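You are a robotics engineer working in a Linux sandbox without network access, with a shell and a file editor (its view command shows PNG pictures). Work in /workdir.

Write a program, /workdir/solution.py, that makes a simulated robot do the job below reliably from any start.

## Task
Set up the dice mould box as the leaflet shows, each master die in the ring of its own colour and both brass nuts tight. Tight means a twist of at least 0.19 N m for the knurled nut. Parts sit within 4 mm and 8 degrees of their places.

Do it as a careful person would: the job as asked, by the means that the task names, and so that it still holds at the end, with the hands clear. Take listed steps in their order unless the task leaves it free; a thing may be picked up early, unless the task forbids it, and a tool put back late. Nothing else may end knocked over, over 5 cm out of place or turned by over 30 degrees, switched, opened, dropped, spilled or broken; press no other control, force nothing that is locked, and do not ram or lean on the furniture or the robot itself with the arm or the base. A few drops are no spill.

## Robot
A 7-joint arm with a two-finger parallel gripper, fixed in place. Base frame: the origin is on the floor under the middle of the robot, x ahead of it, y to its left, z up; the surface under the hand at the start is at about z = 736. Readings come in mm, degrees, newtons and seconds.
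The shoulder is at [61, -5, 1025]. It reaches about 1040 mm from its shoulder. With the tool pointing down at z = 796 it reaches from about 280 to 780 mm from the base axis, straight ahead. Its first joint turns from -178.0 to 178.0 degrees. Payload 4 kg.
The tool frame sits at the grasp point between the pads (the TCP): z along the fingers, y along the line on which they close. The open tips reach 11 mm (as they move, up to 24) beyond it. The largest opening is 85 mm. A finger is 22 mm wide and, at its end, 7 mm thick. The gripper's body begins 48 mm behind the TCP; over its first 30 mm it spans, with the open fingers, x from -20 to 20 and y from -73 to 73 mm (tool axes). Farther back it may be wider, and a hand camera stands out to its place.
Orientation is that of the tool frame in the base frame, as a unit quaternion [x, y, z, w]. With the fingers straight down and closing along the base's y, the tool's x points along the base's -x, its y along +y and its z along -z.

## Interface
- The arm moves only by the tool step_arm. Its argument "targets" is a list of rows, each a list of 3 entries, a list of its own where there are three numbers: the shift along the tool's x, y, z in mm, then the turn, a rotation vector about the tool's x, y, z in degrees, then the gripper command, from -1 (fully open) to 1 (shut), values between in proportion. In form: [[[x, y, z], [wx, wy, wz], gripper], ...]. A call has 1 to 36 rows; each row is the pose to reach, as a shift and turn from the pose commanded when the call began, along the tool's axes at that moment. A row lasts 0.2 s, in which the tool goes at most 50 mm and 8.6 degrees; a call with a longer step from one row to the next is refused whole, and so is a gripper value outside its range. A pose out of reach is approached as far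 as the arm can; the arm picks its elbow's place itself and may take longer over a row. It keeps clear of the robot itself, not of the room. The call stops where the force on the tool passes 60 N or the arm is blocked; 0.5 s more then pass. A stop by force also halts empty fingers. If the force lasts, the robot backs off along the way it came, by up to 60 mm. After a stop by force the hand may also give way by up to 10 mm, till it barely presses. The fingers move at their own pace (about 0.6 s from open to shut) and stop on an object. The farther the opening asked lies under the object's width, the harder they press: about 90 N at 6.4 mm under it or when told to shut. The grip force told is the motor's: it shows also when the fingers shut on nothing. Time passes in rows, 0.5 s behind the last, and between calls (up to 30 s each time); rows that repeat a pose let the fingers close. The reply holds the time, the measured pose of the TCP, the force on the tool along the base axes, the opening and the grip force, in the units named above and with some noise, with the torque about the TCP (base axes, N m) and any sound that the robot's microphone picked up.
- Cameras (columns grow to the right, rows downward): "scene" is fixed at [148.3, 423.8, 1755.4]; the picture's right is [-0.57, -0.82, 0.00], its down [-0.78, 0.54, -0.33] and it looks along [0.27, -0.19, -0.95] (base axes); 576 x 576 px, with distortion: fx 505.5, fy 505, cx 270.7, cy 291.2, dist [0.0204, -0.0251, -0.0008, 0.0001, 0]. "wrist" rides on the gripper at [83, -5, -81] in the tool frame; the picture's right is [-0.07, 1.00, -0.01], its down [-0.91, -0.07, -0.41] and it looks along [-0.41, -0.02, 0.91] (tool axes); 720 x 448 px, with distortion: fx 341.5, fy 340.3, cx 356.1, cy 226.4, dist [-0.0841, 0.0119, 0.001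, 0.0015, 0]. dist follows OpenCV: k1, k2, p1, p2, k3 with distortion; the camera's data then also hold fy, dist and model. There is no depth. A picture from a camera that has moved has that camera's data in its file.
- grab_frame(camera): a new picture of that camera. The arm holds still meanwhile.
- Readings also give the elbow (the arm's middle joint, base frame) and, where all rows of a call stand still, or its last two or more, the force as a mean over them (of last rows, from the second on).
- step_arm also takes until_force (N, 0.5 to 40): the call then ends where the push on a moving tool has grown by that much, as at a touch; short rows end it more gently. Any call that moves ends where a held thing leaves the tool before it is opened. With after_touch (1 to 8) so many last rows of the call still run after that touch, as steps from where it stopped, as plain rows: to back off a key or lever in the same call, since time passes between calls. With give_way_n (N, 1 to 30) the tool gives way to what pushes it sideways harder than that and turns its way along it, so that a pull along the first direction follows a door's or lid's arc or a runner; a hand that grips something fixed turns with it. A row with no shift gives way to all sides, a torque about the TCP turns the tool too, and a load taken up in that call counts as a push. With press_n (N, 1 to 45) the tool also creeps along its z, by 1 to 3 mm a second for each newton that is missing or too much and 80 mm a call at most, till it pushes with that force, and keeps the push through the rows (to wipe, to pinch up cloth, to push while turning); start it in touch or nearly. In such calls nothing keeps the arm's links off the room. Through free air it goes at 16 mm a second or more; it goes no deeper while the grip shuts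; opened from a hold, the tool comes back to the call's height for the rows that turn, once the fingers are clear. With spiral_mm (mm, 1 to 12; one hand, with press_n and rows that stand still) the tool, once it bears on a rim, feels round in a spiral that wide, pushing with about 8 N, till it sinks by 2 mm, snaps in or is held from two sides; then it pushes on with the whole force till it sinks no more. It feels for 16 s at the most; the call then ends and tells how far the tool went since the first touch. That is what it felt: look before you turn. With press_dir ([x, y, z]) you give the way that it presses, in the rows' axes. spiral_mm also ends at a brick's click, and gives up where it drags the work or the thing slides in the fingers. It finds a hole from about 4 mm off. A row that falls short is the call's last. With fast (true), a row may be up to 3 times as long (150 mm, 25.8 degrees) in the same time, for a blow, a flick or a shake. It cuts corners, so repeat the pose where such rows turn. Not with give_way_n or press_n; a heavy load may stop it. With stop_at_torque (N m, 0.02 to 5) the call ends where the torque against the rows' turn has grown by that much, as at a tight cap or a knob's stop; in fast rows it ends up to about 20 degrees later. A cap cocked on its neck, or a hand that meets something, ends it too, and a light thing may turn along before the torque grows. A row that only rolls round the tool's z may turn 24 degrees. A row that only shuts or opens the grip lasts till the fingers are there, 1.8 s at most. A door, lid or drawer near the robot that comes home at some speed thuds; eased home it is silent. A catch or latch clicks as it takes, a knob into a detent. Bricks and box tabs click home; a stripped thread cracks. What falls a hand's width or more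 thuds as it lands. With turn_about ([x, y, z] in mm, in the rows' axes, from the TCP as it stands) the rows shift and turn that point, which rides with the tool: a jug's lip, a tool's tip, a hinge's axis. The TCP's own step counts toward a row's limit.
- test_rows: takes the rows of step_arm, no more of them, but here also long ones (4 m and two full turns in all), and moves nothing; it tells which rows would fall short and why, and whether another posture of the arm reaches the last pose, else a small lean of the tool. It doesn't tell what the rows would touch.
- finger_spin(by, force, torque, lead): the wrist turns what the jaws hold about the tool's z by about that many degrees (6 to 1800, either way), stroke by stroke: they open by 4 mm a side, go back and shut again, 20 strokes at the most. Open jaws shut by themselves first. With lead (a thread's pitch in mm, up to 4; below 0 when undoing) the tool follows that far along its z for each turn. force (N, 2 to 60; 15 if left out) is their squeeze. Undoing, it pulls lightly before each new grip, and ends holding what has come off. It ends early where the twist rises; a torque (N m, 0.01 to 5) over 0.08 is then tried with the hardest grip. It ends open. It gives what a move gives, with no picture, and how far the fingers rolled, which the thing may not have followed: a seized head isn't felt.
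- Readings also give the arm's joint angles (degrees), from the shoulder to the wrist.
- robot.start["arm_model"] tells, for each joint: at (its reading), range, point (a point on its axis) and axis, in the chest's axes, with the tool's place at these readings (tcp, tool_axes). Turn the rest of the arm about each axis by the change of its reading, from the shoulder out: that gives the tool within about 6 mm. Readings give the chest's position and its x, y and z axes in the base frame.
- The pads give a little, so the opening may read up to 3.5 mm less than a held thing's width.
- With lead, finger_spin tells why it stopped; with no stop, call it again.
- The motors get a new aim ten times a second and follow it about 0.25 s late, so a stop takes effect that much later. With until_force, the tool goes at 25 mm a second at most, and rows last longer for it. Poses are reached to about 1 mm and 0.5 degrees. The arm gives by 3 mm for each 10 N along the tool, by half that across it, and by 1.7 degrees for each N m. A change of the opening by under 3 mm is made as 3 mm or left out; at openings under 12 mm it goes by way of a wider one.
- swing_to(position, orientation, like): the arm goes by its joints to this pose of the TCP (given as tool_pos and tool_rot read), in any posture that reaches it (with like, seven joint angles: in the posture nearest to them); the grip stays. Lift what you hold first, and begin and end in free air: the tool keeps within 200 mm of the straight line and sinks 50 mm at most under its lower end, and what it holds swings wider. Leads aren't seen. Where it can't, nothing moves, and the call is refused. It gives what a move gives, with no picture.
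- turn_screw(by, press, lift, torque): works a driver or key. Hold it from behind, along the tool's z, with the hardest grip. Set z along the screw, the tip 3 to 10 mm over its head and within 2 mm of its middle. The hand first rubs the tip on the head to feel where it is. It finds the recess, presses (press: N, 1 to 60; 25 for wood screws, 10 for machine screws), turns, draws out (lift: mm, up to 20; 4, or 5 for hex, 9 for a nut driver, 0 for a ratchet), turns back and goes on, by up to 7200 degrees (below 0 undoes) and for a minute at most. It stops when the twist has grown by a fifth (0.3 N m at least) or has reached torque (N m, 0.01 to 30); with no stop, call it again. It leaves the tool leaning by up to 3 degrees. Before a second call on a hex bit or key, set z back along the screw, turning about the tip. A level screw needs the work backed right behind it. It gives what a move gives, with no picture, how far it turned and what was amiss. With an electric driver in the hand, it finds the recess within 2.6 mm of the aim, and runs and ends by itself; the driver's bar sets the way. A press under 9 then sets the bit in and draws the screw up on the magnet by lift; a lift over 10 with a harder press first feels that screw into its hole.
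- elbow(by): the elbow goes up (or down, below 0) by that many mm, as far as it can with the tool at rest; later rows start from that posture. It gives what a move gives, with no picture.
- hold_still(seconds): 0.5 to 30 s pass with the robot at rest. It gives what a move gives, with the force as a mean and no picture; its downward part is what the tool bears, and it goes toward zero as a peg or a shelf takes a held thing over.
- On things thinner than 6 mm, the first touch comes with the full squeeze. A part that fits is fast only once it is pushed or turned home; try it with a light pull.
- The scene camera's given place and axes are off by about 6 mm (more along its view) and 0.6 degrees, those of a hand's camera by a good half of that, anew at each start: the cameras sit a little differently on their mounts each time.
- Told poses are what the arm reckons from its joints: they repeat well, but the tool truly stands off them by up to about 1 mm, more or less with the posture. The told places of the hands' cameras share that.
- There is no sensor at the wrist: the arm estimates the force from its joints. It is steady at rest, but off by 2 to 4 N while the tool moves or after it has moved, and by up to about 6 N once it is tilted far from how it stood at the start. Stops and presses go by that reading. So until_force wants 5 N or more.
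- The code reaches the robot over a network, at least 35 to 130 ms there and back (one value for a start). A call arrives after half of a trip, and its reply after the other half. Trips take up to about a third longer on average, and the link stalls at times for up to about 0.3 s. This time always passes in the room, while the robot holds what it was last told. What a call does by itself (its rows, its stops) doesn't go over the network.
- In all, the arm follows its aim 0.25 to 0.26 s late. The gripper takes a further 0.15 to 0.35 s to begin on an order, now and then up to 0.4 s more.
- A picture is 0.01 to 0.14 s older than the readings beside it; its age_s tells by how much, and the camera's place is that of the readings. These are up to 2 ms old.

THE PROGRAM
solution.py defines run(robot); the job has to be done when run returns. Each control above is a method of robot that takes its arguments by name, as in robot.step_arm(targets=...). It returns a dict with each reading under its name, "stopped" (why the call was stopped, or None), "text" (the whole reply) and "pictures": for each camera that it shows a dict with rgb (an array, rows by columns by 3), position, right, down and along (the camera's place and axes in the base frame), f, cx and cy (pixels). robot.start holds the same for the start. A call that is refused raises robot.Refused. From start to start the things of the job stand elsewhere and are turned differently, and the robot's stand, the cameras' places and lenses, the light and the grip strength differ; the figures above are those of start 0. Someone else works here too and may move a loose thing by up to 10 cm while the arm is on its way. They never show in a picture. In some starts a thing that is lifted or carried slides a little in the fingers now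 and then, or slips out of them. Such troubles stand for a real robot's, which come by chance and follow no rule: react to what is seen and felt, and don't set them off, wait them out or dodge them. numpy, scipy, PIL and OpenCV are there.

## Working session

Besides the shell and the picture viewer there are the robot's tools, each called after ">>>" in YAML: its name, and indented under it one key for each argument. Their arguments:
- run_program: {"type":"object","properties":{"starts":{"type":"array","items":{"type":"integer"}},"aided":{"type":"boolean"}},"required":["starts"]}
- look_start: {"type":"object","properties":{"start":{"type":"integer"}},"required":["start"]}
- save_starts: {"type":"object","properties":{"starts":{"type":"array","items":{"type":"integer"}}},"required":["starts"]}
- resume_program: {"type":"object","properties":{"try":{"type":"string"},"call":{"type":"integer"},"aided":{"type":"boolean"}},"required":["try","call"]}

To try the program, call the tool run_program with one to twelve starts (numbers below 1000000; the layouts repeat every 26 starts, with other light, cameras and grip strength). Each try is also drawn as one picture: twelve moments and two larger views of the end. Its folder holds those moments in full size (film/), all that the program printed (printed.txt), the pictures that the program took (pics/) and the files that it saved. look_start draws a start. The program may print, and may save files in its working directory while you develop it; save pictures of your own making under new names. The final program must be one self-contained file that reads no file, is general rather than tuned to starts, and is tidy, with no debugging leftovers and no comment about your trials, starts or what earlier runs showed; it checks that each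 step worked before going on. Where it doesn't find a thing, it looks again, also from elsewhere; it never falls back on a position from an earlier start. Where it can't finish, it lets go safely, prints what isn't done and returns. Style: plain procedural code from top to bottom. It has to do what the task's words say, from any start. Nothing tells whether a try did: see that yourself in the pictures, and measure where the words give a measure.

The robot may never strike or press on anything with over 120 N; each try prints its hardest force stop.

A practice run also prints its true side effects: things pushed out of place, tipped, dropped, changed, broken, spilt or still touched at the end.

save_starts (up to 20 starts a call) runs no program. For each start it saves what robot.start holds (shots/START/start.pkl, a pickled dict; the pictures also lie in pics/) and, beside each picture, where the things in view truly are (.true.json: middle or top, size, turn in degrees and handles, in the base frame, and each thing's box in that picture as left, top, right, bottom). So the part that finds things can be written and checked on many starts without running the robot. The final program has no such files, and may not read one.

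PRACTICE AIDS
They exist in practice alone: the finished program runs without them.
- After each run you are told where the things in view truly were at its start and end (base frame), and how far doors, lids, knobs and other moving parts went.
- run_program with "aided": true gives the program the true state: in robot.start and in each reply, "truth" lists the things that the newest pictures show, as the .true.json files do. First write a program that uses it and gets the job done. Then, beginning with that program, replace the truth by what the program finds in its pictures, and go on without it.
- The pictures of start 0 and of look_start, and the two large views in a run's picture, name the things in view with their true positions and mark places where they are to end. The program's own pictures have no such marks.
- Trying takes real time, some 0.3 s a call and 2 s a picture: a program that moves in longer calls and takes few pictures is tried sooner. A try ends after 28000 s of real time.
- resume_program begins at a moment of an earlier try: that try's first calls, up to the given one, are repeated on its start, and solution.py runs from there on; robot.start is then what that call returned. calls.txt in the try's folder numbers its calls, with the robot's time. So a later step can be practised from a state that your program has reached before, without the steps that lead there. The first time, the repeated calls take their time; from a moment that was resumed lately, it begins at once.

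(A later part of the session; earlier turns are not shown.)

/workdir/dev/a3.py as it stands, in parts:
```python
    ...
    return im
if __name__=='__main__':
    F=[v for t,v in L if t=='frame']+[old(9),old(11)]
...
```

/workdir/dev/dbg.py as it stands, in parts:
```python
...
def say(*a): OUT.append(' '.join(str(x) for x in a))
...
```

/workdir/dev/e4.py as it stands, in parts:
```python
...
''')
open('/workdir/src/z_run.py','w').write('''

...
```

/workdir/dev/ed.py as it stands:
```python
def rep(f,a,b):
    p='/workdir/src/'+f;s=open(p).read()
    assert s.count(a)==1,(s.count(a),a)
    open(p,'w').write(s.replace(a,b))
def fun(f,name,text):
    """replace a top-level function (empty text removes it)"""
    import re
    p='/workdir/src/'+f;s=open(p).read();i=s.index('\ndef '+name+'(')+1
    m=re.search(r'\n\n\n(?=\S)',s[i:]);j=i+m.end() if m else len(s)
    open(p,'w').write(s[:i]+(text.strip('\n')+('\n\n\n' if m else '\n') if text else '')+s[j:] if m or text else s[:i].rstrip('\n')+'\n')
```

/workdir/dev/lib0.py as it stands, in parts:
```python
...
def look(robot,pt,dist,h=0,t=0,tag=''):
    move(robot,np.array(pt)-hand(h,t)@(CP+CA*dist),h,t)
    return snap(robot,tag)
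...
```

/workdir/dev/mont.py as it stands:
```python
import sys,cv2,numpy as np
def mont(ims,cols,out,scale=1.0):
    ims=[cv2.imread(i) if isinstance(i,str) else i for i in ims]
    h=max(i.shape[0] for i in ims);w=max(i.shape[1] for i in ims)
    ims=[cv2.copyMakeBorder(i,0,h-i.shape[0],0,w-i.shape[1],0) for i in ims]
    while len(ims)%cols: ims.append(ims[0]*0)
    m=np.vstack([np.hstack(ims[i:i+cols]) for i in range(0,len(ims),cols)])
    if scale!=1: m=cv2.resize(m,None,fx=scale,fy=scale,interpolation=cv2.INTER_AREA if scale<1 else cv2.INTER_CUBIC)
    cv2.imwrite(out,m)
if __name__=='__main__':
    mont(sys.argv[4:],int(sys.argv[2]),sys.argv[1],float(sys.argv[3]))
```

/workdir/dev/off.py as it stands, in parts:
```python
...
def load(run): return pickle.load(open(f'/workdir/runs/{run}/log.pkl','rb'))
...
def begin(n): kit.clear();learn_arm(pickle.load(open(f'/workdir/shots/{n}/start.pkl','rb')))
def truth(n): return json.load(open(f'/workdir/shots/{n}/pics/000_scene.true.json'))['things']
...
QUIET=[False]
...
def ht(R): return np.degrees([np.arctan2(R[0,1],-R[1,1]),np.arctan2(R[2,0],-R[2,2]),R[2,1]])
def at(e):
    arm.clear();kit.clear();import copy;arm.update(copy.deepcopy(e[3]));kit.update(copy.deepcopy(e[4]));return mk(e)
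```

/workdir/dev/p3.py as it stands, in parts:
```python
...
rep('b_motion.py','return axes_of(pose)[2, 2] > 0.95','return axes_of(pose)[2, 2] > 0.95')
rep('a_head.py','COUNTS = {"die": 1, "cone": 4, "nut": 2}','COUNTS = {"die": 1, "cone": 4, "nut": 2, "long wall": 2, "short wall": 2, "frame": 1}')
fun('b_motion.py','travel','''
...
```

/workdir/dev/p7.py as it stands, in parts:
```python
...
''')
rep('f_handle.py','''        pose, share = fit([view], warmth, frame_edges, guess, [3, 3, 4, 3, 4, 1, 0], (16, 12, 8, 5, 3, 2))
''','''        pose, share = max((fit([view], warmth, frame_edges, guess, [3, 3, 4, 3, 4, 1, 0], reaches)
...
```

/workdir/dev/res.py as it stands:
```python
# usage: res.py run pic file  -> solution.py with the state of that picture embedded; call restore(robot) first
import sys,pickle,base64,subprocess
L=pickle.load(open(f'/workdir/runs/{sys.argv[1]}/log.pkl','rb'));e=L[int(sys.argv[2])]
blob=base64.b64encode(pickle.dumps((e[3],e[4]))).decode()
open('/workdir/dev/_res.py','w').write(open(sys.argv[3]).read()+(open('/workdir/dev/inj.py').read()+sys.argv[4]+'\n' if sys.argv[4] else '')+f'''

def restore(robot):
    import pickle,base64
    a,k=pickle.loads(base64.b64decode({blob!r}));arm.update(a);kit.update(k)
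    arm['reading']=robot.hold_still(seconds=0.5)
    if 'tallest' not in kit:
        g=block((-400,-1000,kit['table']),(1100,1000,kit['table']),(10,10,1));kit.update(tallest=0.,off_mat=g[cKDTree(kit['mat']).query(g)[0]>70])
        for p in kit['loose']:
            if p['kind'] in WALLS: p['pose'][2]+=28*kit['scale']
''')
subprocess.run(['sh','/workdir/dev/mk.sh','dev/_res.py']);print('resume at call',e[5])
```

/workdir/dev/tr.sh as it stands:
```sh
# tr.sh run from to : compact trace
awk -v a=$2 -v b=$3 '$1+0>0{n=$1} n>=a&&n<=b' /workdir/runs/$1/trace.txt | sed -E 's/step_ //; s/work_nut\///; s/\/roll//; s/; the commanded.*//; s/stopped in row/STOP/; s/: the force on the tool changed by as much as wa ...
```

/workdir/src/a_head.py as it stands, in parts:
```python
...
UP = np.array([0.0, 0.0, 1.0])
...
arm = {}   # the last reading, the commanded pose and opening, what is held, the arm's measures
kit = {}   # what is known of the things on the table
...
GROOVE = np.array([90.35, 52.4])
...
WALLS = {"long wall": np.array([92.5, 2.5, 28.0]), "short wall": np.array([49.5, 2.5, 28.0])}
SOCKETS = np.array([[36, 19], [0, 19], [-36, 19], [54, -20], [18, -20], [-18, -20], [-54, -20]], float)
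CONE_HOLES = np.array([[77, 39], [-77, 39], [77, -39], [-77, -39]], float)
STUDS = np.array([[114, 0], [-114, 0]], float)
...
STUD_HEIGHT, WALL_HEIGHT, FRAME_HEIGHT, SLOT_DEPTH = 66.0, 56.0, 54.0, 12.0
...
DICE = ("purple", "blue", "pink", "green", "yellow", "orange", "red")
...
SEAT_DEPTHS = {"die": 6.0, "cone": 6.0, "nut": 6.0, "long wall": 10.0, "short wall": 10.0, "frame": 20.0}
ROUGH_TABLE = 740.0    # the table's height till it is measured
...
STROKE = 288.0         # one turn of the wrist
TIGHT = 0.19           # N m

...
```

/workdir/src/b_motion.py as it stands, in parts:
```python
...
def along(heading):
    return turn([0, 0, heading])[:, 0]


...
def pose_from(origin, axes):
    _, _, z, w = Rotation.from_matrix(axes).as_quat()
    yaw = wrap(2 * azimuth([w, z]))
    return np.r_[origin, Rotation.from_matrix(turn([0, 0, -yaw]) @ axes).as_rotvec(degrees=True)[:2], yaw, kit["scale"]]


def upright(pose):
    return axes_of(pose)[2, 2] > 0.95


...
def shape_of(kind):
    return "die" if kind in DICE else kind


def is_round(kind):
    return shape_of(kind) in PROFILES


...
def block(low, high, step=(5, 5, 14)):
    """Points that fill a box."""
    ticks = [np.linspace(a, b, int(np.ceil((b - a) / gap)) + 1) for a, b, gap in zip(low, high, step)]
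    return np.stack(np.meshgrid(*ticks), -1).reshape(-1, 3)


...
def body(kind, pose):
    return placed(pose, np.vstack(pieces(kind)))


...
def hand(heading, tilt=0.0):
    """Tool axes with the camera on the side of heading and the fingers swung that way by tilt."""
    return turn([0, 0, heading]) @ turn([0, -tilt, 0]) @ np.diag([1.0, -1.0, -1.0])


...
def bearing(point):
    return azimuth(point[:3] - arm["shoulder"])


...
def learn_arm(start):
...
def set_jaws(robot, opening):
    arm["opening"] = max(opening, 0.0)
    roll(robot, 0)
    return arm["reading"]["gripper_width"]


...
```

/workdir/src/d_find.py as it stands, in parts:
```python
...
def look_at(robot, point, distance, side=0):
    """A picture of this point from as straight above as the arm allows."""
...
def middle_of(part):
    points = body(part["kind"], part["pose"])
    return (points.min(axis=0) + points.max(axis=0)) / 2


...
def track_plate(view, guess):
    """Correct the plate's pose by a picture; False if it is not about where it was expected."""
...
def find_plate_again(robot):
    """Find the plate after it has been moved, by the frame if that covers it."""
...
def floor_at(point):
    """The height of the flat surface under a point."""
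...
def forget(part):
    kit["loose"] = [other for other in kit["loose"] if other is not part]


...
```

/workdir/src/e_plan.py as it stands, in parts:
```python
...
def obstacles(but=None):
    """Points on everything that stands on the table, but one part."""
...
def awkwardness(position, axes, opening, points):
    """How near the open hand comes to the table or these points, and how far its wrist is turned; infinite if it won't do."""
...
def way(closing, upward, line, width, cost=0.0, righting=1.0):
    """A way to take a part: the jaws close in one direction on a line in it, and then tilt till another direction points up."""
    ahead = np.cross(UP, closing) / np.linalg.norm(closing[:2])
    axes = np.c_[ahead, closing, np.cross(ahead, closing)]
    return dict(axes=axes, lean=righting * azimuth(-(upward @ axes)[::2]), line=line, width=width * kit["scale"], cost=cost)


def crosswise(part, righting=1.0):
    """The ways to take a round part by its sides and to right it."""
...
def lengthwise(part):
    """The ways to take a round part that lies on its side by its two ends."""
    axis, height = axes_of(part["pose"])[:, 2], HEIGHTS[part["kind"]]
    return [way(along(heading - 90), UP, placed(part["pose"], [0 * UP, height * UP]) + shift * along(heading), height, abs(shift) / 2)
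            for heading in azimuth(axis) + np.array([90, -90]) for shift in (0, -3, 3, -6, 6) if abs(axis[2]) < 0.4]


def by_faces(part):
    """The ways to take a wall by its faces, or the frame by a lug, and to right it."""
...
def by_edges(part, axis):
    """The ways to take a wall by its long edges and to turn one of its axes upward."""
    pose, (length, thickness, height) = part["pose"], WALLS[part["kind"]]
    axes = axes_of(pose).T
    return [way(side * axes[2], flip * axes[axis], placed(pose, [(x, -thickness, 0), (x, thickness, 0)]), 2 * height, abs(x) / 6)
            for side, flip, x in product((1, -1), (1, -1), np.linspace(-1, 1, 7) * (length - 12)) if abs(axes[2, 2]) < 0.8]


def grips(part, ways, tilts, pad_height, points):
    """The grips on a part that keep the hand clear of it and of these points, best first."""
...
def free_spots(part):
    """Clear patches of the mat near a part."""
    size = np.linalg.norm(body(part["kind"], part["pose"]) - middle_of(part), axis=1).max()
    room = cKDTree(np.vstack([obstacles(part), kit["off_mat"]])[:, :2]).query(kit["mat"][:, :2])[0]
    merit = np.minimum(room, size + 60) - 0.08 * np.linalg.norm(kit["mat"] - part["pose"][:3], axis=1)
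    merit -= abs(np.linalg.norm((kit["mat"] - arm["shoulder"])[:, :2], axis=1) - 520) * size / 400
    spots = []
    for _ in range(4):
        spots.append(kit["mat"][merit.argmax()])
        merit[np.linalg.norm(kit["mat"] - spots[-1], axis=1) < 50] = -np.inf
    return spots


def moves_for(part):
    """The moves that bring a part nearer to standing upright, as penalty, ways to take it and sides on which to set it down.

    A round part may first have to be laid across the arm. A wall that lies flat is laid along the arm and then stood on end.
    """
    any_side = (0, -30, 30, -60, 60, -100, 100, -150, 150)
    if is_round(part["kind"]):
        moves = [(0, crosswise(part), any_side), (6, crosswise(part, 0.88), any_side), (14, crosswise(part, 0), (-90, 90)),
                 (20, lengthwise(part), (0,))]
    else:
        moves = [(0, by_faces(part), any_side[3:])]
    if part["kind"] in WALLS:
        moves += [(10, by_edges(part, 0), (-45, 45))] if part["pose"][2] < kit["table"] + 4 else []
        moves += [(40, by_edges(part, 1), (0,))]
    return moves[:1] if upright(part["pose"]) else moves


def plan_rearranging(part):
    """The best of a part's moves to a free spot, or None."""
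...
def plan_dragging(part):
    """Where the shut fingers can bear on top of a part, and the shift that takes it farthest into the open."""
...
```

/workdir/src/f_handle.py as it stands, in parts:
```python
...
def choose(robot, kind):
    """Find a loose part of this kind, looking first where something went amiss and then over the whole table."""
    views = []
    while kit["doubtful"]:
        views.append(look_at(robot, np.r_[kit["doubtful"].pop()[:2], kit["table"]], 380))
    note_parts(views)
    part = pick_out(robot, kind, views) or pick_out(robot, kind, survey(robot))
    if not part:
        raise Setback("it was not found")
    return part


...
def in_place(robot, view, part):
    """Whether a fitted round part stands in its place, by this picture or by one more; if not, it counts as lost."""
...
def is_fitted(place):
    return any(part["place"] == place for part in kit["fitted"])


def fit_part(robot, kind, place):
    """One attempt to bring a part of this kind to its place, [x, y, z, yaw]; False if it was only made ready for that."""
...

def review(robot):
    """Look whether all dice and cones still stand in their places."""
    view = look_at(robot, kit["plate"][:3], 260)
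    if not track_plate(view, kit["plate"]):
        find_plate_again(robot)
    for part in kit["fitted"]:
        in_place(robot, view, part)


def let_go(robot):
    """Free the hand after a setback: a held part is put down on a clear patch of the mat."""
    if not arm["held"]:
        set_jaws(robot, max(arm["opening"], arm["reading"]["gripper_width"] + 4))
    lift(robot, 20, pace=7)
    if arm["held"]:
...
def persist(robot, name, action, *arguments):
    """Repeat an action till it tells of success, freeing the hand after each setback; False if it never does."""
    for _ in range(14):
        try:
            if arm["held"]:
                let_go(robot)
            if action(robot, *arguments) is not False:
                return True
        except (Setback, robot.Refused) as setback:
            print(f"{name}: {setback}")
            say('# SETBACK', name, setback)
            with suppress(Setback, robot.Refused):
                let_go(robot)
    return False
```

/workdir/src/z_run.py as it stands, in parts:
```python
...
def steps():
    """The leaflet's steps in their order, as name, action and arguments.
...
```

>>> resume_program:
  try: "022_start104"
  call: 446
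  aided: true

```text
start 104: the program ran to its end; ended at 1704 s after 327 calls; force stops 0; side effects: none; picture: runs/026_start104/film.png
truly, at the start (base frame, mm): mould plate middle [489.0, 135.0, 776.0], turned 8.0 degrees; four-sided master die middle [554.0, 571.0, 753.0], turned -100.0 degrees; six-sided master die middle [359.0, 445.0, 757.0], turned 152.0 degrees; eight-sided master die middle [537.0, 638.0, 756.0], turned -30.0 degrees; ten-sided master die middle [340.0, 527.0, 756.0], turned -93.0 degrees; percentile master die middle [663.0, 478.0, 756.0], turned -70.0 degrees; twelve-sided master die middle [316.0, 360.0, 756.0], turned 20.0 degrees; twenty-sided master die middle [620.0, 536.0, 757.0], turned -162.0 degrees; register cone middle [299.0, 445.0, 747.0], turned -60.0 degrees; register cone middle [487.0, 388.0, 747.0], turned 69.0 degrees; register cone middle [489.0, 499.0, 747.0], turned 55.0 degrees; register cone middle [689.0, 445.0, 747.0], turned -21.0 degrees; short mould wall middle [539.0, -76.0, 766.0], turned -83.0 degrees; short mould wall middle [578.0, -72.0, 766.0], turned -83.0 degrees; long mould wall middle [617.0, -67.0, 766.0], turned -83.0 degrees; long mould wall middle [656.0, -63.0, 766.0], turned -83.0 degrees
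truly, at the end (base frame, mm): mould plate middle [489.0, 135.0, 776.0], turned 8.0 degrees; four-sided master die middle [442.0, 109.0, 764.0], turned -127.0 degrees; six-sided master die middle [475.0, 114.0, 768.0], turned 104.0 degrees; eight-sided master die middle [508.0, 119.0, 768.0], turned -75.0 degrees; ten-sided master die middle [542.0, 124.0, 767.0], turned -161.0 degrees; percentile master die middle [452.0, 148.0, 767.0], turned -99.0 degrees; twelve-sided master die middle [486.0, 153.0, 767.0], turned -11.0 degrees; twenty-sided master die middle [520.0, 157.0, 768.0], turned 177.0 degrees; register cone middle [555.0, 181.0, 758.0], turned -111.0 degrees; register cone middle [412.0, 161.0, 758.0], turned 49.0 degrees; register cone middle [566.0, 109.0, 758.0], turned -31.0 degrees; register cone middle [423.0, 89.0, 758.0], turned -125.0 degrees; short mould wall middle [539.0, -76.0, 766.0], turned -83.0 degrees; short mould wall middle [578.0, -72.0, 766.0], turned -83.0 degrees; long mould wall middle [616.0, -67.0, 766.0], turned -83.0 degrees; long mould wall middle [416.0, 379.0, 739.0], turned 2.0 degrees
fitting a long wall: it slipped out of the fingers
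fitting a long wall: it slipped out of the fingers
fitting a long wall: it slipped out of the fingers
fitting a long wall: it slipped out of the fingers
Not done: fitting a long wall, fitting a short wall, fitting a frame, fitting a nut, running the first nut down, running the second nut down, tightening the first nut, tightening the second nut
real 617
```

```bash
cd /workdir && sh dev/tr.sh 026_start104 0 150 170 | grep -v -E "examine|PIC|# faces|look_at" | sed -E 's/ T [-0-9.]+ [-0-9.]+ [-0-9.]+//; s/rearrange\///; s/ +/ /g' | head -90
```

```text
1 hold_ restore {'seconds': 0.5} p 629.5 -30.8 1003.5 h -6.0 27.5 -0.2 F -0.6 -0.9 0.2 w 3.9 0.0
## fitting the purple die 813.8
## fitting the blue die 813.8
## fitting the pink die 813.8
## fitting the green die 813.8
## fitting the yellow die 813.8
## fitting the orange die 813.8
## fitting the red die 813.8
## fitting a cone 813.8
## fitting a cone 813.8
## fitting a cone 813.8
## fitting a cone 813.8
## fitting a long wall 813.8
# flat long wall [651.1 -93.36 753.24 93.7 0.09 96.22] agree 0.82 share 0.96
# plan long wall inf 
# plan long wall inf 
# NOTE drag [32. 0. 0.]
11 drag/set_jaws p 543.7 -151.2 952.5 h 41.2 52.7 -0.3 F 1.3 -1.5 -0.8 w 0.0 61.9
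12 swing drag p 651.9 -91.2 930.9 h -8.7 0.0 0.2 F 0.0 0.7 0.0 w 0.0 61.5
13 drag {'uf': 20} p 651.5 -92.9 800.0 h -8.9 0.0 0.0 F 0.8 0.2 1.4 w 0.0 61.8
14 drag/lower {'uf': 5} p 651.8 -92.7 779.8 h -8.9 0.0 0.0 F 0.4 -0.7 0.6 w 0.0 61.2 STOP 14
15 drag {'press_n': 6} p 684.0 -93.1 779.9 h -8.9 0.0 0.0 F -2.0 0.1 4.5 w 0.0 66.3
16 drag/lift p 683.4 -93.0 816.4 h -8.9 0.0 0.0 F -0.7 0.1 -0.7 w 0.0 61.2
# flat long wall [710.08 -90.61 738.44 89.23 0.6 95.15] agree 0.91 share 1.00
# plan long wall inf 
# plan long wall 18.9 63.8 10.0 [426.3 359. 736.1] -0.6 [-84.46 10. -0. ]
27 take/set_jaws p 601.9 -149.6 951.2 h 42.1 52.4 -0.1 F 1.5 -1.7 -0.8 w 64.5 0.1
28 swing take p 717.2 -163.4 931.5 h -84.4 10.0 0.1 F -1.0 0.4 0.3 w 64.5 0.0
29 take {'uf': 20} p 716.8 -163.6 807.4 h -84.4 10.1 0.1 F -0.4 0.4 1.6 w 64.5 0.0
# wall [ 0.51 -0.67 0. 0. 0. 0.09 0. ] 0.9425287356321839
31 take p 717.5 -166.3 794.3 h -84.4 10.0 0.1 F -0.6 0.6 0.9 w 64.5 0.0
32 take {'uf': 9} p 717.5 -171.9 758.3 h -84.4 10.0 0.1 F -0.7 -0.4 0.0 w 64.5 0.1
33 take/set_jaws p 717.5 -171.8 758.7 h -84.4 10.0 0.1 F -0.7 -0.2 0.2 w 52.5 44.8
34 take/lift p 717.9 -172.5 778.9 h -84.4 10.1 0.1 F -0.4 0.8 -1.8 w 52.5 44.5
35 set_down p 717.1 -172.1 898.0 h -84.4 10.1 0.2 F -0.2 0.9 -1.5 w 52.5 44.1
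36 swing set_down p 507.2 357.9 897.8 h -0.6 10.2 -0.1 F 1.4 0.1 -1.1 w 52.5 44.7
37 set_down {'uf': 20} p 507.9 357.8 779.2 h -0.6 10.2 -0.1 F 0.7 -0.9 0.2 w 52.5 44.1
38 set_down/lower {'uf': 5} p 508.2 357.2 758.7 h -0.6 10.0 -0.0 F 0.6 0.0 0.6 w 52.5 44.9 STOP 13
39 set_down/release/set_jaws p 508.3 357.2 758.6 h -0.7 10.1 -0.1 F 0.7 0.6 -0.6 w 61.2 0.0
40 set_down/release p 498.6 358.1 813.1 h -0.6 10.1 -0.2 F 0.2 -1.3 0.1 w 61.2 0.0
# flat long wall [426.66 358.64 737.7 90.52 -0.55 -0.71] agree 0.86 share 1.00
# plan long wall inf 
# plan long wall 3.5 63.8 0.0 [416.3 379. 736.1] 1.8 [-1.06 0. -0. ]
51 take/set_jaws p 410.4 237.0 923.5 h 94.4 52.4 -0.2 F 2.7 -1.0 -1.4 w 64.5 0.1
52 take p 410.0 236.9 930.6 h 94.4 52.3 -0.1 F 2.9 0.5 -0.4 w 64.5 0.1
53 swing take p 426.7 358.8 930.5 h -1.0 -0.3 0.0 F 0.1 -0.7 0.2 w 64.5 0.2
54 take {'uf': 20} p 426.9 358.8 806.8 h -1.0 0.0 0.3 F 1.9 0.4 -0.1 w 64.5 0.2
# wall [0.26 0.1 0. 0. 0. 0.07 0. ] 0.71875
56 take p 427.0 358.5 792.9 h -1.0 0.0 0.3 F 0.9 -0.8 0.4 w 64.5 0.1
57 take {'uf': 9} p 426.6 358.1 757.8 h -1.0 0.0 0.2 F 1.1 0.5 1.4 w 64.5 0.1
58 take/set_jaws p 426.8 358.2 757.9 h -1.0 0.0 0.2 F 1.2 0.5 1.1 w 52.5 44.9
59 take/lift p 427.2 358.4 777.7 h -1.0 0.0 0.2 F 0.7 0.0 -0.4 w 52.5 45.3
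60 set_down p 426.7 358.4 881.5 h -1.0 0.0 0.3 F 0.0 0.2 -1.3 w 52.5 45.1
61 swing set_down p 416.5 378.8 880.8 h 1.8 -0.0 0.2 F -0.5 -1.3 -0.1 w 52.5 44.8
62 set_down {'uf': 20} p 416.8 378.8 778.0 h 1.7 -0.0 0.2 F 0.2 -0.2 0.6 w 52.5 44.8
63 set_down/lower {'uf': 5} p 416.7 379.1 757.8 h 1.7 0.1 0.2 F 0.1 0.0 -0.2 w 52.5 44.3 STOP 12
64 set_down/release/set_jaws p 416.8 379.2 757.9 h 1.7 -0.0 0.2 F 0.6 0.0 0.4 w 61.2 0.0
65 set_down/release p 416.4 379.0 812.8 h 1.7 -0.0 0.2 F -0.2 -0.5 0.3 w 61.2 0.1
# flat long wall [416.92 379. 736.53 90.87 -0.55 1.84] agree 0.86 share 0.76
# plan long wall inf 
# plan long wall 3.5 63.8 0.0 [416.3 379. 736.1] 1.8 [ 1.49 0. -0. ]
76 take/set_jaws p 405.7 256.6 924.3 h 96.7 52.8 0.1 F 3.6 -2.3 0.4 w 64.5 0.1
77 take p 405.7 256.9 931.5 h 96.7 52.8 0.1 F 2.2 -0.2 -0.6 w 64.5 0.0
78 swing take p 416.6 378.5 931.4 h 1.5 -0.1 0.3 F 1.7 -0.9 -0.4 w 64.5 0.1
79 take {'uf': 20} p 416.6 378.8 806.8 h 1.5 0.1 0.0 F 1.1 -0.8 0.5 w 64.5 0.0
# wall [ 0.42 -0.17 0. 0. 0. 0.13 0. ] 0.5625
81 take p 416.9 378.9 793.4 h 1.5 0.1 0.0 F -0.4 -0.1 1.9 w 64.5 0.1
82 take {'uf': 9} p 416.9 378.9 757.3 h 1.5 0.1 0.0 F 1.2 0.1 -0.3 w 64.5 0.1
83 take/set_jaws p 416.8 378.8 757.6 h 1.5 0.0 0.0 F -0.2 -1.1 0.8 w 52.5 44.9
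84 take/lift p 416.7 378.9 777.9 h 1.5 0.2 -0.1 F 1.0 -0.4 -1.3 w 52.5 45.1
85 set_down p 417.0 379.2 855.7 h 1.5 0.2 -0.1 F 0.5 0.1 0.5 w 45.6 0.0 STOP 4: the held thing left the tool
# SETBACK fitting a long wall it slipped out of the fingers
86 let_go/set_jaws p 417.1 379.3 856.0 h 1.5 0.2 -0.1 F 0.2 -0.5 -0.5 w 49.5 0.0
87 let_go/lift p 416.6 379.0 875.9 h 1.5 0.2 -0.1 F 1.0 0.1 -0.4 w 49.5 0.1
# flat long wall [417.78 377.97 737.54 90.51 -0.85 0.81] agree 0.85 share 1.00
# plan long wall inf 
# plan long wall 3.5 63.8 0.0 [416.3 379. 736.1] 1.8 [ 0.27 0. -0. ]
98 take/set_jaws p 406.2 257.3 952.2 h 96.8 52.3 -0.1 F 2.5 0.6 -1.3 w 64.5 0.1
99 swing take p 417.5 378.2 931.4 h 0.3 -0.2 -0.0 F 0.0 0.4 -0.4 w 64.5 0.1
100 take {'uf': 20} p 417.5 377.7 806.6 h 0.3 -0.2 -0.0 F -0.1 0.3 0.1 w 64.5 0.1
# wall [ 0.21 -0.17 0. 0. 0. 0.16 0. ] 0.5625
102 take p 417.6 377.9 793.2 h 0.3 -0.2 -0.0 F 1.7 -0.2 0.1 w 64.5 0.0
103 take {'uf': 9} p 417.8 378.2 756.7 h 0.3 -0.2 -0.0 F 1.0 -0.2 -0.4 w 64.5 0.0
104 take/set_jaws p 417.9 378.2 757.1 h 0.3 -0.2 -0.0 F 0.9 0.0 -0.8 w 52.5 44.8
105 take/lift p 417.6 377.9 777.7 h 0.3 -0.2 -0.0 F 0.4 -0.3 0.1 w 52.5 44.6
106 set_down p 417.7 378.2 881.5 h 0.3 -0.2 -0.0 F -0.5 -1.5 -0.4 w 52.5 44.5
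107 swing set_down p 416.4 379.6 881.0 h 1.6 -0.2 -0.0 F 1.5 -1.6 -1.0 w 52.5 44.5
108 set_down {'uf': 20} p 416.1 379.4 777.0 h 1.6 -0.2 -0.0 F 0.5 -1.4 -0.5 w 52.5 44.7
109 set_down/lower {'uf': 5} p 416.3 379.0 757.2 h 1.6 -0.2 -0.0 F -0.4 0.2 0.0 w 52.5 44.5 STOP 13
110 set_down/release/set_jaws p 416.3 378.9 757.1 h 1.6 -0.2 -0.0 F 0.0 -0.3 0.3 w 61.2 0.1
```

```bash
cd /workdir && grep -B3 "SETBACK" runs/026_start104/trace.txt | sed -E 's/ T [-0-9.]+ [-0-9.]+ [-0-9.]+//; s/rearrange\///; s/ +/ /g' | cut -c1-170; cd dev; cat > q1.py <<'E'
from off import *
L=load('026_start104');e=[e for e in L if 'take' in e[0]][1];at(e)
part=[p for p in kit['loose'] if p['kind']=='long wall'][-1];print(part['pose'],kit['table'])
print([(m[0],len(m[1])) for m in moves_for(part)])
for g in grips(part,by_edges(part,0),range(-35,71,5),0,obstacles(part))[:8]: print(g['cost'],ht(g['axes']),g['last_tilt'])
plan_rearranging(part)
E
python3 q1.py
```

```text
83 step_ take/set_jaws/roll t 1054.7 p 416.8 378.8 757.6 h 1.5 0.0 0.0 F -0.2 -1.1 0.8 w 52.5 44.9
84 step_ take/lift t 1055.9 p 416.7 378.9 777.9 h 1.5 0.2 -0.1 F 1.0 -0.4 -1.3 w 52.5 45.1
85 step_ set_down t 1056.9 p 417.0 379.2 855.7 h 1.5 0.2 -0.1 F 0.5 0.1 0.5 w 45.6 0.0 stopped in row 4: the held thing left the tool; the commanded pose is now the measu
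# SETBACK fitting a long wall it slipped out of the fingers
--
204 step_ take/set_jaws/roll t 1380.0 p 416.2 378.7 757.4 h 1.8 0.1 0.2 F 0.8 0.3 1.0 w 52.5 44.5
205 step_ take/lift t 1381.1 p 416.3 379.0 777.1 h 1.8 0.1 0.2 F 0.8 -0.2 -2.4 w 52.5 45.1
206 step_ set_down t 1382.3 p 416.2 378.8 875.6 h 1.8 0.2 0.2 F 0.3 -1.1 -0.6 w 45.6 0.0 stopped in row 4: the held thing left the tool; the commanded pose is now the mea
# SETBACK fitting a long wall it slipped out of the fingers
--
226 step_ take/lift t 1438.0 p 417.2 380.1 777.2 h 3.7 0.1 0.2 F 0.6 0.4 0.0 w 52.5 45.2
227 step_ set_down t 1439.5 p 417.1 379.9 881.5 h 3.7 0.1 0.1 F 1.3 0.3 -1.1 w 52.5 45.1
228 swing set_down t 1440.7 p 416.7 378.8 881.4 h 1.9 0.1 0.1 F 1.1 0.1 0.7 w 45.6 0.0 heard: thud stopped: the held thing left the tool; the commanded pose is now the me
# SETBACK fitting a long wall it slipped out of the fingers
--
249 step_ set_down t 1499.5 p 414.4 383.5 881.2 h -2.1 0.0 0.0 F 0.7 0.2 -0.8 w 52.5 44.6
250 swing set_down t 1500.5 p 417.2 379.2 881.3 h 1.7 0.0 0.0 F 0.4 1.9 -1.1 w 52.5 44.7
251 step_ set_down {'until_force': 20} t 1503.9 p 417.5 379.2 807.1 h 1.6 0.0 0.0 F 1.6 -0.5 -0.3 w 45.6 0.0 stopped in row 3: the held thing left the tool; the commanded
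# SETBACK fitting a long wall it slipped out of the fingers
[426.66 358.64 738.43  90.    -0.    -1.06   0.94] 736.069293317102
[(0, 0), (10, 28), (40, 28)]
2.7569982863303126 [-1.06  0.   -0.  ] 6.970967982881667e-06
3.4567031888979702 [-1.06  5.   -0.  ] 5.000006970967983
3.462485202251462 [-1.06 -5.   -0.  ] -4.999993029032017
4.243001725528877 [178.94   0.     0.  ] -6.970967982881667e-06
4.459592390513294 [-1.06 10.   -0.  ] 10.000006970967982
4.463005024476163 [ -1.06 -10.    -0.  ] -9.999993029032018
4.942706639543588 [178.94   5.     0.  ] 4.999993029032017
4.94842006588242 [178.94  -5.     0.  ] -5.000006970967983
# plan long wall inf 
# plan long wall 3.5 63.8 0.0 [416.3 379.  736.1] 1.8 [-1.06  0.   -0.  ]
```

```bash
cd /workdir && for d in runs/020* runs/022* runs/023* runs/025* runs/016*; do echo -n "${d#runs/} $(grep -c 'take/lift' $d/trace.txt)/$(grep -c 'left the tool' $d/trace.txt); "; done; sed -i 's/(upward @ axes)\[::2\]/(upward @ axes)[::-2]/' src/e_plan.py; cd dev; python3 q1.py
```

```text
020_start101 0/0; 020_start102 0/1; 020_start103 0/0; 020_start104 0/0; 020_start105 0/0; 020_start106 0/2; 020_start108 0/1; 020_start109 0/0; 022_start101 22/0; 022_start102 24/1; 022_start103 22/1; 022_start104 19/2; 022_start106 36/3; 022_start108 22/1; 022_start109 24/1; 022_start110 23/0; 022_start111 50/3; 022_start112 31/3; 023_start103 9/1; 023_start106 10/1; 023_start108 9/0; 023_start112 10/0; 025_start101 4/0; 025_start103 4/0; 025_start106 4/0; 025_start108 0/0; 025_start109 4/1; 016_start0 0/0; 016_start3 0/0; 016_start6 0/0; [426.66 358.64 738.43  90.    -0.    -1.06   0.94] 736.069293317102
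[(0, 0), (10, 28), (40, 28)]
6.050146103218044 [ -1.06 -20.    -0.  ] 69.99999302903203
6.632397305753444 [ -1.06 -25.    -0.  ] 64.99999302903203
7.289019181636848 [ -1.06 -30.    -0.  ] 59.99999302903203
7.536136869456397 [178.94 -20.     0.  ] 70.00000697096799
8.11840073011174 [178.94 -25.     0.  ] 65.00000697096799
8.30614571450972 [ -1.06 -35.    -0.  ] 54.99999302903203
8.775010535403851 [178.94 -30.     0.  ] 60.00000697096799
9.79212581011809 [178.94 -35.     0.  ] 55.00000697096799
# plan long wall inf 
# plan long wall 15.0 63.8 55.0 [416.3 379.  736.1] 1.8 [178.94 -35.     0.  ]
```

```bash
cd /workdir/dev && cat > t5.py <<'E'
from off import *
import off
QUIET[0]=True
N={'four':'red','six-':'orange','eigh':'yellow','ten-':'green','perc':'pink','twel':'blue','twen':'purple','regi':'cone','shor':'short wall','long':'long wall','clam':'frame','knur':'nut'}
exec(open('/workdir/src/z_run.py').read())
def world(n):
    begin(n);T=truth(n);s=T[0]['size'][0]/256;z=T[0]['foot_top_z'][0]
    kit.update(table=z,scale=s,plate=np.r_[T[0]['centre'][:2],z+18*s,0,0,T[0]['yaw'],s],fitted=[],rings=list(DICE))
    kit['loose']=[dict(kind=N[t['name'][:4]],pose=np.r_[t['centre'][:2],t['foot_top_z'][0]+8*s*('clamp' in t['name'])+28*s*('wall' in t['name']),0,0,t['yaw'],s]) for t in T[1:]]
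    W=[p['pose'] for p in kit['loose'] if p['kind'] in WALLS]
    if len(W)==4: kit['rack']=np.r_[np.mean(W,0)[:2],z+16*s,W[0][3:]]
    g=block((-200,-800,z),(900,800,z),(10,10,1));r=np.linalg.norm((g-arm['shoulder'])[:,:2],axis=1);kit['mat']=g[(r>400)&(r<670)&(np.linalg.norm(g-kit['plate'][:3],axis=1)<500)];kit['off_mat']=g[cKDTree(kit['mat']).query(g)[0]>70]
def places():
    out=[]
    for s in steps():
        if s[1] is fit_part and s[2:] not in out: out.append(s[2:])
    return out
class Got(Exception): pass
def decide(part,place):
    "what fit_part would do: ('fit'|'move'|'drag'|'fail', grip)"
    off.choose=lambda r,k:part
    def take(r,p,g): raise Got('move' if sys._getframe(1).f_code.co_name=='rearrange' else 'fit',g)
    def drag(r,p): raise Got('drag',plan_dragging(p))
    off.take=take;off.drag=drag
    try: fit_part(None,part['kind'],place)
    except Got as e: return e.args
    except Setback: return 'fail',None
def chain(part,place,n=6):
    out=[]
    for j in range(n):
        what,g=decide(part,place)
        if what=='fail': return out+['FAIL']
        if what=='drag':
            part['pose']=part['pose'].copy();part['pose'][:3]+=g[2];part['pose'][2]+=floor_at(middle_of(part))-body(part['kind'],part['pose'])[:,2].min();out.append('drag');continue
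        out.append('%d:%d>%d'%(g['cost'],round(ht(g['axes'])[1]),round(g['last_tilt'])))
        if what=='fit': return out
        R=hand(g['heading'],g['last_tilt'])@g['hold']
        if part['kind'] in WALLS and R[2,2]<-.5: R=R@np.diag([1,-1,-1])
        part['pose']=pose_from(g['point']+UP*g['rise'],R)
    return out+['LOOP']
if __name__=='__main__':
  for n in list(range(26))+[27]:
    world(n);t0=time.time();out=[]
    for kind,place in places():
        P=[p for p in kit['loose'] if p['kind']==kind]
        if P: out.append(kind[0]+'+'.join(chain(P[0],place)).replace(':0>0',''));forget(P[0])
        kit['fitted'].append(dict(kind=kind,place=place))
    print(n,*out,'%.0fs'%(time.time()-t0))
E
cat > t9.py <<'E'
exec(open('/workdir/dev/t5.py').read().split("if __name__")[0])
rng=np.random.default_rng(int(sys.argv[1]));t0=time.time();from collections import Counter;C=Counter();lo,hi=map(int,sys.argv[3:5])
for it in range(int(sys.argv[2])):
    n=int(rng.integers(26));world(n);s=kit['scale'];k=int(rng.integers(lo,hi));S=places()
    for i,(kind,place) in enumerate(S[:k+1]):
        P=[p for p in kit['loose'] if p['kind']==kind]
        if P: forget(P[-1])
        if i<k: kit['fitted'].append(dict(kind=kind,place=place))
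    while True:
        c=(kit.get('rack',kit['plate']) if kind in WALLS else kit['plate'])[:3]+np.r_[rng.normal(size=2)*[70,160][it%2],0]
        pose=np.r_[0,0,0,0,rng.choice([51,90,180]) if kind=='nut' else 90,rng.uniform(0,360),s]
        if kind in WALLS: pose[3:5]=rng.choice([0,90,90]),0
        pts=body(kind,pose);pose[:3]=np.r_[(c-(pts.min(0)+pts.max(0))/2)[:2],floor_at(c)-pts[:,2].min()]
        O=obstacles();O=O[O[:,2]>floor_at(c)+1];pts=body(kind,pose);pts=np.vstack([pts,(pts+pts.mean(0))/2,pts.mean(0)])
        r=np.linalg.norm((c-arm['shoulder'])[:2]);d=cKDTree(O[:,:2]).query(pts[:,:2])[0].min()
        if d>3.5 and 300<r<830:break
    part=dict(kind=kind,pose=pose);kit['loose'].append(part);out=chain(part,place,8)
    bad=out[-1] in('FAIL','LOOP');C[(shape_of(kind),out[-1] if bad else len(out))]+=1
    if bad or it<6: print(n,kind,pose[:6],'r%d'%r,'floor',round(floor_at(c)-kit['table']),'gap %.0f'%d,*out)
print(sorted(C.items(),key=str),time.time()-t0)
E
(python3 t5.py > t5.out &) ; python3 t9.py 1 40 11 15; sleep 5; awk '{o=$1; for(i=2;i<=NF;i++) if($i~/[+A-Z>]/||$i~/[a-z][1-9][0-9]/) o=o" "$i; print o}' t5.out
```

```text
12 short wall [ 658.76 -191.12  783.66    0.      0.    341.51] r628 floor 16 gap 69 3:0>0 4:0>0 4:0>0 4:0>0 4:0>0 4:0>0 4:0>0 4:0>0 LOOP
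8 short wall [ 658.06 -132.45  766.63   90.      0.    193.73] r612 floor 15 gap 109 2:0>0 7:-35>55 7:-20>70 22:20>20
8 long wall [591.71 -46.42 766.63  90.     0.   353.07] r533 floor 15 gap 16 10:0>0 12:-35>55 8:-30>60 9:0>0
19 short wall [ 511.26 -334.19  760.92    0.      0.     22.45] r561 floor 0 gap 145 19:20>20
11 short wall [ 539.62 -195.32  748.92   90.      0.    271.09] r517 floor 16 gap 19 8:0>0 7:-30>60 8:-20>70 29:15>15
1 long wall [ 450.85 -432.68  733.39   90.      0.    101.48] r583 floor 0 gap 69 10:-35>55 8:-30>60 15:5>5
5 short wall [656.24 -38.29 751.2   90.     0.   330.87] r597 floor 15 gap 35 2:0>0 2:0>0 2:0>0 2:0>0 2:0>0 2:0>0 2:0>0 2:0>0 LOOP
24 short wall [ 612.9  -220.33  759.2    90.      0.     88.4 ] r595 floor 15 gap 173 3:0>0 2:0>0 2:0>0 2:0>0 2:0>0 2:0>0 2:0>0 2:0>0 LOOP
21 short wall [ 377.61 -195.32  740.49   90.      0.    132.37] r372 floor 0 gap 35 1:0>0 1:0>0 1:0>0 1:0>0 1:0>0 1:0>0 1:0>0 1:0>0 LOOP
13 short wall [ 606.98 -151.69  755.49   90.      0.    106.2 ] r567 floor 15 gap 27 2:0>0 2:0>0 2:0>0 2:0>0 2:0>0 2:0>0 2:0>0 2:0>0 LOOP
19 short wall [ 638.69 -255.99  737.31   90.      0.    144.59] r632 floor 0 gap 45 2:0>0 2:0>0 2:0>0 2:0>0 2:0>0 2:0>0 2:0>0 2:0>0 LOOP
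0 short wall [614.9  -74.3  753.34  90.     0.     6.02] r559 floor 15 gap 133 2:0>0 2:0>0 2:0>0 2:0>0 2:0>0 2:0>0 2:0>0 2:0>0 LOOP
5 long wall [ 696.57 -141.23  751.2    90.      0.    269.36] r652 floor 15 gap 44 3:0>0 2:0>0 2:0>0 2:0>0 2:0>0 2:0>0 2:0>0 2:0>0 LOOP
7 short wall [ 592.43 -136.51  756.56   90.      0.    304.21] r549 floor 15 gap 181 2:0>0 2:0>0 2:0>0 2:0>0 2:0>0 2:0>0 2:0>0 2:0>0 LOOP
2 short wall [  42.23 -635.52  773.42    0.      0.     56.28] r635 floor 15 gap 106 4:0>0 4:0>0 4:0>0 4:0>0 4:0>0 4:0>0 4:0>0 4:0>0 LOOP
20 short wall [531.04 -17.23 765.36  90.     0.   249.43] r471 floor 16 gap 53 2:0>0 1:0>0 1:0>0 1:0>0 1:0>0 1:0>0 1:0>0 1:0>0 LOOP
14 long wall [ 765.17 -251.04  745.42   90.      0.    248.87] r748 floor 0 gap 37 FAIL
13 short wall [ 393.94 -379.41  764.47    0.      0.    292.48] r505 floor 0 gap 166 4:0>0 4:0>0 4:0>0 4:0>0 4:0>0 4:0>0 4:0>0 4:0>0 LOOP
[(('long wall', 'FAIL'), 1), (('long wall', 'LOOP'), 1), (('long wall', 1), 5), (('long wall', 3), 5), (('long wall', 4), 2), (('short wall', 'LOOP'), 11), (('short wall', 1), 6), (('short wall', 2), 1), (('short wall', 3), 2), (('short wall', 4), 6)] 44.86968207359314
```

```bash
cd /workdir/dev && awk '{o=$1; for(i=2;i<=NF;i++) if($i~/[+A-Z>]/||$i~/[a-z][1-9][0-9]/) o=o" "$i; print o}' t5.out | cut -c1-170; cat > q2.py <<'E'
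exec(open('/workdir/dev/t5.py').read().split("if __name__")[0])
world(5);b=bearing(kit['plate'])
for z,tilts in ((20,(-35,-25,55,70)),(60,(-35,55,70))):
  for t in tilts:
    print('z',z,'tilt',t,end=': ')
    for r in (350,400,450,500,550,600,670):
        p=np.r_[(arm['shoulder']+along(b)*r)[:2],kit['table']+z]
        print(r,''.join('x' if np.isfinite(awkwardness(p,hand(b+s,t),63,np.zeros((1,3)))) else '.' for s in range(0,181,15)),end=' ')
    print()
E
python3 q2.py
```

```text
z 20 tilt -35: 350 xxxxxxxxx.... 400 xxxxxxxxxx... 450 xxxxxxxxxxxx. 500 xxxxxxxxxxxx. 550 .xxxxxxxxxxx. 600 ....xxxxxxxx. 670 ......xxxxx.. 
z 20 tilt -25: 350 xxxxxxxxxx... 400 xxxxxxxxxxxx. 450 xxxxxxxxxxxx. 500 xxxxxxxxxxx.. 550 xxxxxxxxxxx.. 600 ..xxxxxxxxx.. 670 .....xxxxxxx. 
z 20 tilt 55: 350 ............. 400 .......xx.... 450 ......xxxx... 500 .....xxxx.... 550 ....xxxxx.... 600 ...xxxxx..... 670 ...xxxx...... 
z 20 tilt 70: 350 ............. 400 ............. 450 ............. 500 ............. 550 ............. 600 ............. 670 ............. 
z 60 tilt -35: 350 xxxxxxxxx.... 400 xxxxxxxxxx... 450 xxxxxxxxxxxx. 500 xxxxxxxxxxxx. 550 ..xxxxxxxxxx. 600 ....xxxxxxxx. 670 ......xxxxx.. 
z 60 tilt 55: 350 ............. 400 ......xxx.... 450 .....xxxxx... 500 ....xxxxx.... 550 ....xxxxx.... 600 ...xxxxx..... 670 ..xxxxx...... 
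z 60 tilt 70: 350 ...x......... 400 .......xxx... 450 ..x...xxx.... 500 .....xxx..... 550 .....xxx..... 600 ....xxx...... 670 ...xxx....... 
```

```bash
cd /workdir/dev && cat > p8.py <<'E'
from ed import *
fun('e_plan.py','moves_for','''
def moves_for(part):
    """The moves that bring a part nearer to standing upright, as penalty, ways to take it and sides on which to set it down.

    A part that lies may first have to be laid across the arm. A wall that lies flat is then stood on end, to be taken by its faces.
    """
    any_side, across = (0, -30, 30, -65, 65, -95, 95, -120, 120, -150, 150), (-90, 90)
    if is_round(part["kind"]):
        moves = [(0, crosswise(part), any_side), (6, crosswise(part, 0.88), any_side), (14, crosswise(part, 0), across),
                 (20, lengthwise(part), (0,))]
    else:
        moves = [(0, by_faces(part), any_side[3:])]
    if part["kind"] in WALLS:
        moves += [(10, by_edges(part, 0), any_side)] if part["pose"][2] < kit["table"] + 4 else []
        moves += [(40, by_edges(part, 1), across)]
    return moves[:1] if upright(part["pose"]) else moves
''')
rep('e_plan.py','axis=1) - 520) * size / 400','axis=1) - 490) * size / 400')
E
python3 p8.py; sleep 100; awk '{o=$1; for(i=2;i<=NF;i++) if($i~/[+A-Z>]/||$i~/[a-z][1-9][0-9]/) o=o" "$i; print o}' t5.out | cut -c1-170
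```

```text
0 p3:15>15+2 p3:10>10+2 y3:15>15+11 o11 r2:10>10+2 c2:10>10+7 l17 s25:20>20 s25:20>20
1 p2:5>5+2 p3:15>15+2 g2:5>5+2 y10 o10 c2:5>5+4 l16:5>5 s22:20>20 s22:20>20
2 y12 o12 c3:15>15+1 l17 l17:10>10 s23:20>20 s4+4+4+4+4+4+LOOP
3 r3:15>15+3 c2:5>5+3 l14:5>5 s22:15>15 s15:20>20
4 p2:10>10+2 o2:5>5+7 l13:5>5 s21:15>15 s14:20>20
5 b3:15>15+2 p2:10>10+2 g2:5>5+2 y14 o14 l19 l10 s5+4+4+4+4+4+LOOP s5+4+4+4+4+4+LOOP
6 p5:30>30+2 b4:25>25+2 p3:15>15+2 y13 o13 r2:10>10+3 l19 l10 s5+4+4+4+4+4+LOOP s5+18:20>20
7 p3:15>15+2 y11 o3:15>15+11 c2:5>5+1 c4:25>25+6 l16 s28:15>15 s28:15>15
8 b2:5>5+2 p5:30>30+2 g2:10>10+2 y11 o5:25>25+11 l17:5>5 l10 s22:20>20 s22:20>20
9 p2:5>5+2 y4:20>20+13 o13 r4:20>20+3 c3:15>15+9 l19 l10 s5+19:20>20 s5+19:20>20
10 p3:15>15+2 b1+2 y10 o7:40>40+10 c2:5>5+1 c2:5>5+4 l15:5>5 s23:20>20 s23:20>20
11 y10 o10 c3:20>20+1 l16:5>5 s29:15>15 s29:15>15
12 y4:20>20+8 c2:10>10+1 c2:10>10+2 l15 s4+4+4+4+4+4+LOOP s14:20>20
13 y12 o3:15>15+12 c2:5>5+2 l17 s4+4+4+4+4+4+LOOP s4+4+4+4+4+4+LOOP
14 p5:30>30+2 y10 o10 l16:5>5 s29:15>15 s20:20>20
15 p2:5>5+2 p2:10>10+2 y11 o11 c3:15>15+1 c2:5>5+2 l16:5>5 s4+4+4+4+4+4+LOOP s22:20>20
16 g2:10>10+2 y10 o4:25>25+10 c2:5>5+1 c2:10>10+3 l15:5>5 s4+4+4+4+4+4+LOOP s20:20>20
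17 b2:5>5+2 y14 o13 c3:15>15+1 c2:5>5+8 l19 l10 s4+4+4+4+4+4+LOOP s18:20>20
18 y10 o10 r5:30>30+2 l16:5>5 s23:20>20 s23:20>20
19 p5:25>25+2 y2:5>5+14 o14 c3:15>15+1 c2:10>10+2 l19 l10 s5+4+4+4+4+4+LOOP s19:20>20
20 p4:25>25+2 b2:10>10+2 y2:5>5+7 r5:30>30+3 l15 s5+14:20>20 s5+14:20>20
21 g3:15>15+2 y4:25>25+6 c2:5>5+1 l14 s19:20>20 s19:20>20
22 g4:20>20+2 y12 o12 l18:5>5 l21:15>15 s19:20>20 s19:25>25
23 b3:15>15+2 y4:20>20+8 c3:20>20+1 l14:10>10 s17:20>20 s5+4+4+4+4+4+LOOP
24 p4:20>20+2 y14 o13 r4:20>20+3 c2:5>5+1 c2:5>5+2 c5:30>30+8 l19 l10 s5+4+4+4+4+4+LOOP s18:20>20
25 p4:20>20+2 o3:15>15+7 r3:15>15+2 c3:20>20+2 l14 s17:20>20 s4+4+4+4+4+4+LOOP
27 g2:5>5+1 c4:25>25+1 l14:10>10 s18:20>20 s18:20>20
```

```bash
cd /workdir/dev && cat > ../src/z_run.py <<'E'


# ---------------------------------------------------------------- the job

def fitting(places):
    return [(f"fitting the {kind} die" if kind in DICE else f"fitting a {kind}", fit_part, kind, place) for kind, place in places]


def steps():
    """The leaflet's steps in their order, as name, action and arguments.

    The dice and cones are checked, and put right if need be, till the frame covers them. The nuts are drawn
    down in turn, since a nut that is tightened alone lifts the frame's other end.
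    """
    inside = fitting([(colour, [*SOCKETS[kit["rings"].index(colour)], -SEAT_DEPTHS["die"], 0]) for colour in DICE] +
                     [("cone", [*hole, -SEAT_DEPTHS["cone"], 0]) for hole in CONE_HOLES])
    middle = WALL_HEIGHT / 2 - SEAT_DEPTHS["long wall"]
    to_do = list(inside)
    for item in fitting([("long wall", [0, side * GROOVE[1], middle, 0]) for side in (1, -1)] +
                        [("short wall", [side * GROOVE[0], 0, middle, 90]) for side in (1, -1)] + [("frame", [0, 0, FRAME_HEIGHT, 0])]):
        to_do += [("checking the dice and cones", review)] + inside + [item]
    first, second = (dict(stud=stud, turned=0.0) for stud in STUDS)
    return to_do + fitting([("nut", [*stud, STUD_HEIGHT - SEAT_DEPTHS["nut"], 0]) for stud in STUDS]) + [
        ("running the first nut down", work_nut, first, 0.0),
        ("running the second nut down", work_nut, second, 0.7 * TIGHT, 100.0),
        ("tightening the first nut", work_nut, first, TIGHT),
        ("tightening the second nut", work_nut, second, TIGHT)]


def run(robot):
    learn_arm(robot.start)
    scene = robot.start["pictures"]["scene"]
    middle = scene["position"] + np.array(scene["along"]) * (ROUGH_TABLE - scene["position"][2]) / scene["along"][2]
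    kit.clear()
    kit.update(table=ROUGH_TABLE, middle=middle, scale=1.0, tallest=0.0, off_mat=np.zeros((0, 3)),
               loose=[], fitted=[], doubtful=[], surveys=0, reviewed=False)
    if not persist(robot, "finding the kit", survey):
        print("Nothing is done: the mould plate was not found.")
        return
    say('# kit', kit['plate'], arm['mount_error'], kit['rings'], *['\n#  %s %s %.2f' % (p['kind'], p['pose'][:2], p['fitness']) for p in kit['loose']])
    to_do = steps()
    while to_do and persist(robot, *to_do[0]):
        to_do.pop(0)
    persist(robot, "clearing the hand", look_at, kit["plate"][:3], 330)
    if to_do:
        print("Not done: " + ", ".join(dict.fromkeys(item[0] for item in to_do if not is_fitted(item[-1]))))
    else:
        print("The mould box is set up and both nuts are tight.")
E
cat > p9.py <<'E'
from ed import *
fun('f_handle.py','review','''
def review(robot):
    """Look whether all dice and cones still stand in their places, unless nothing has gone amiss since the last look."""
    if kit["reviewed"]:
        return
    set_jaws(robot, 85)
    view = look_at(robot, kit["plate"][:3], 260)
    if not track_plate(view, kit["plate"]):
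        find_plate_again(robot)
    for part in kit["fitted"]:
        if is_round(part["kind"]):
            in_place(robot, view, part)
    kit["reviewed"] = True
''')
rep('f_handle.py','''            say('# SETBACK', name, setback)
''','''            say('# SETBACK', name, setback)
            kit["reviewed"] = False
''')
rep('f_handle.py','''    for _ in range(14):
        try:
''','''    if not (action is fit_part and is_fitted(arguments[1]) or action is review): say('## ', name, arm['reading']['clock'])  #DBG
    for _ in range(ATTEMPTS):
        try:
''')
rep('a_head.py','TIGHT = 0.19 ','ATTEMPTS = 24          # at each step\nTIGHT = 0.19 ')
rep('f_handle.py','''    while kit["doubtful"]:
''','''    while kit["doubtful"]:
        set_jaws(robot, 85)
''')
E
python3 p9.py; sed -i "s/kit.update(tallest=0.,/kit.update(reviewed=True,tallest=0.,/" res.py; (python3 t5.py > t5.out &) ; python3 t9.py 1 60 11 15;  sleep 45; awk '{o=$1; for(i=2;i<=NF;i++) if($i~/[A-Z]/||$i~/^[ls]/) o=o" "$i; printf "%s; ", o}' t5.out
```

```text
12 short wall [ 658.76 -191.12  783.66    0.      0.    341.51] r628 floor 16 gap 69 3:0>0
8 short wall [ 658.06 -132.45  766.63   90.      0.    193.73] r612 floor 15 gap 109 3:0>0 7:-20>70 7:-20>70 4:0>0
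8 long wall [591.71 -46.42 766.63  90.     0.   353.07] r533 floor 15 gap 16 12:0>0 7:-20>70 8:-30>60 3:0>0
19 short wall [ 511.26 -334.19  760.92    0.      0.     22.45] r561 floor 0 gap 145 4:0>0
11 short wall [ 539.62 -195.32  748.92   90.      0.    271.09] r517 floor 16 gap 19 9:0>0 7:-20>70 7:-20>70 4:0>0
1 long wall [ 450.85 -432.68  733.39   90.      0.    101.48] r583 floor 0 gap 69 6:-20>70 8:-30>60 2:0>0
14 long wall [ 765.17 -251.04  745.42   90.      0.    248.87] r748 floor 0 gap 37 FAIL
[(('long wall', 'FAIL'), 1), (('long wall', 1), 10), (('long wall', 3), 6), (('long wall', 4), 6), (('short wall', 1), 14), (('short wall', 3), 8), (('short wall', 4), 15)] 27.64657211303711
```

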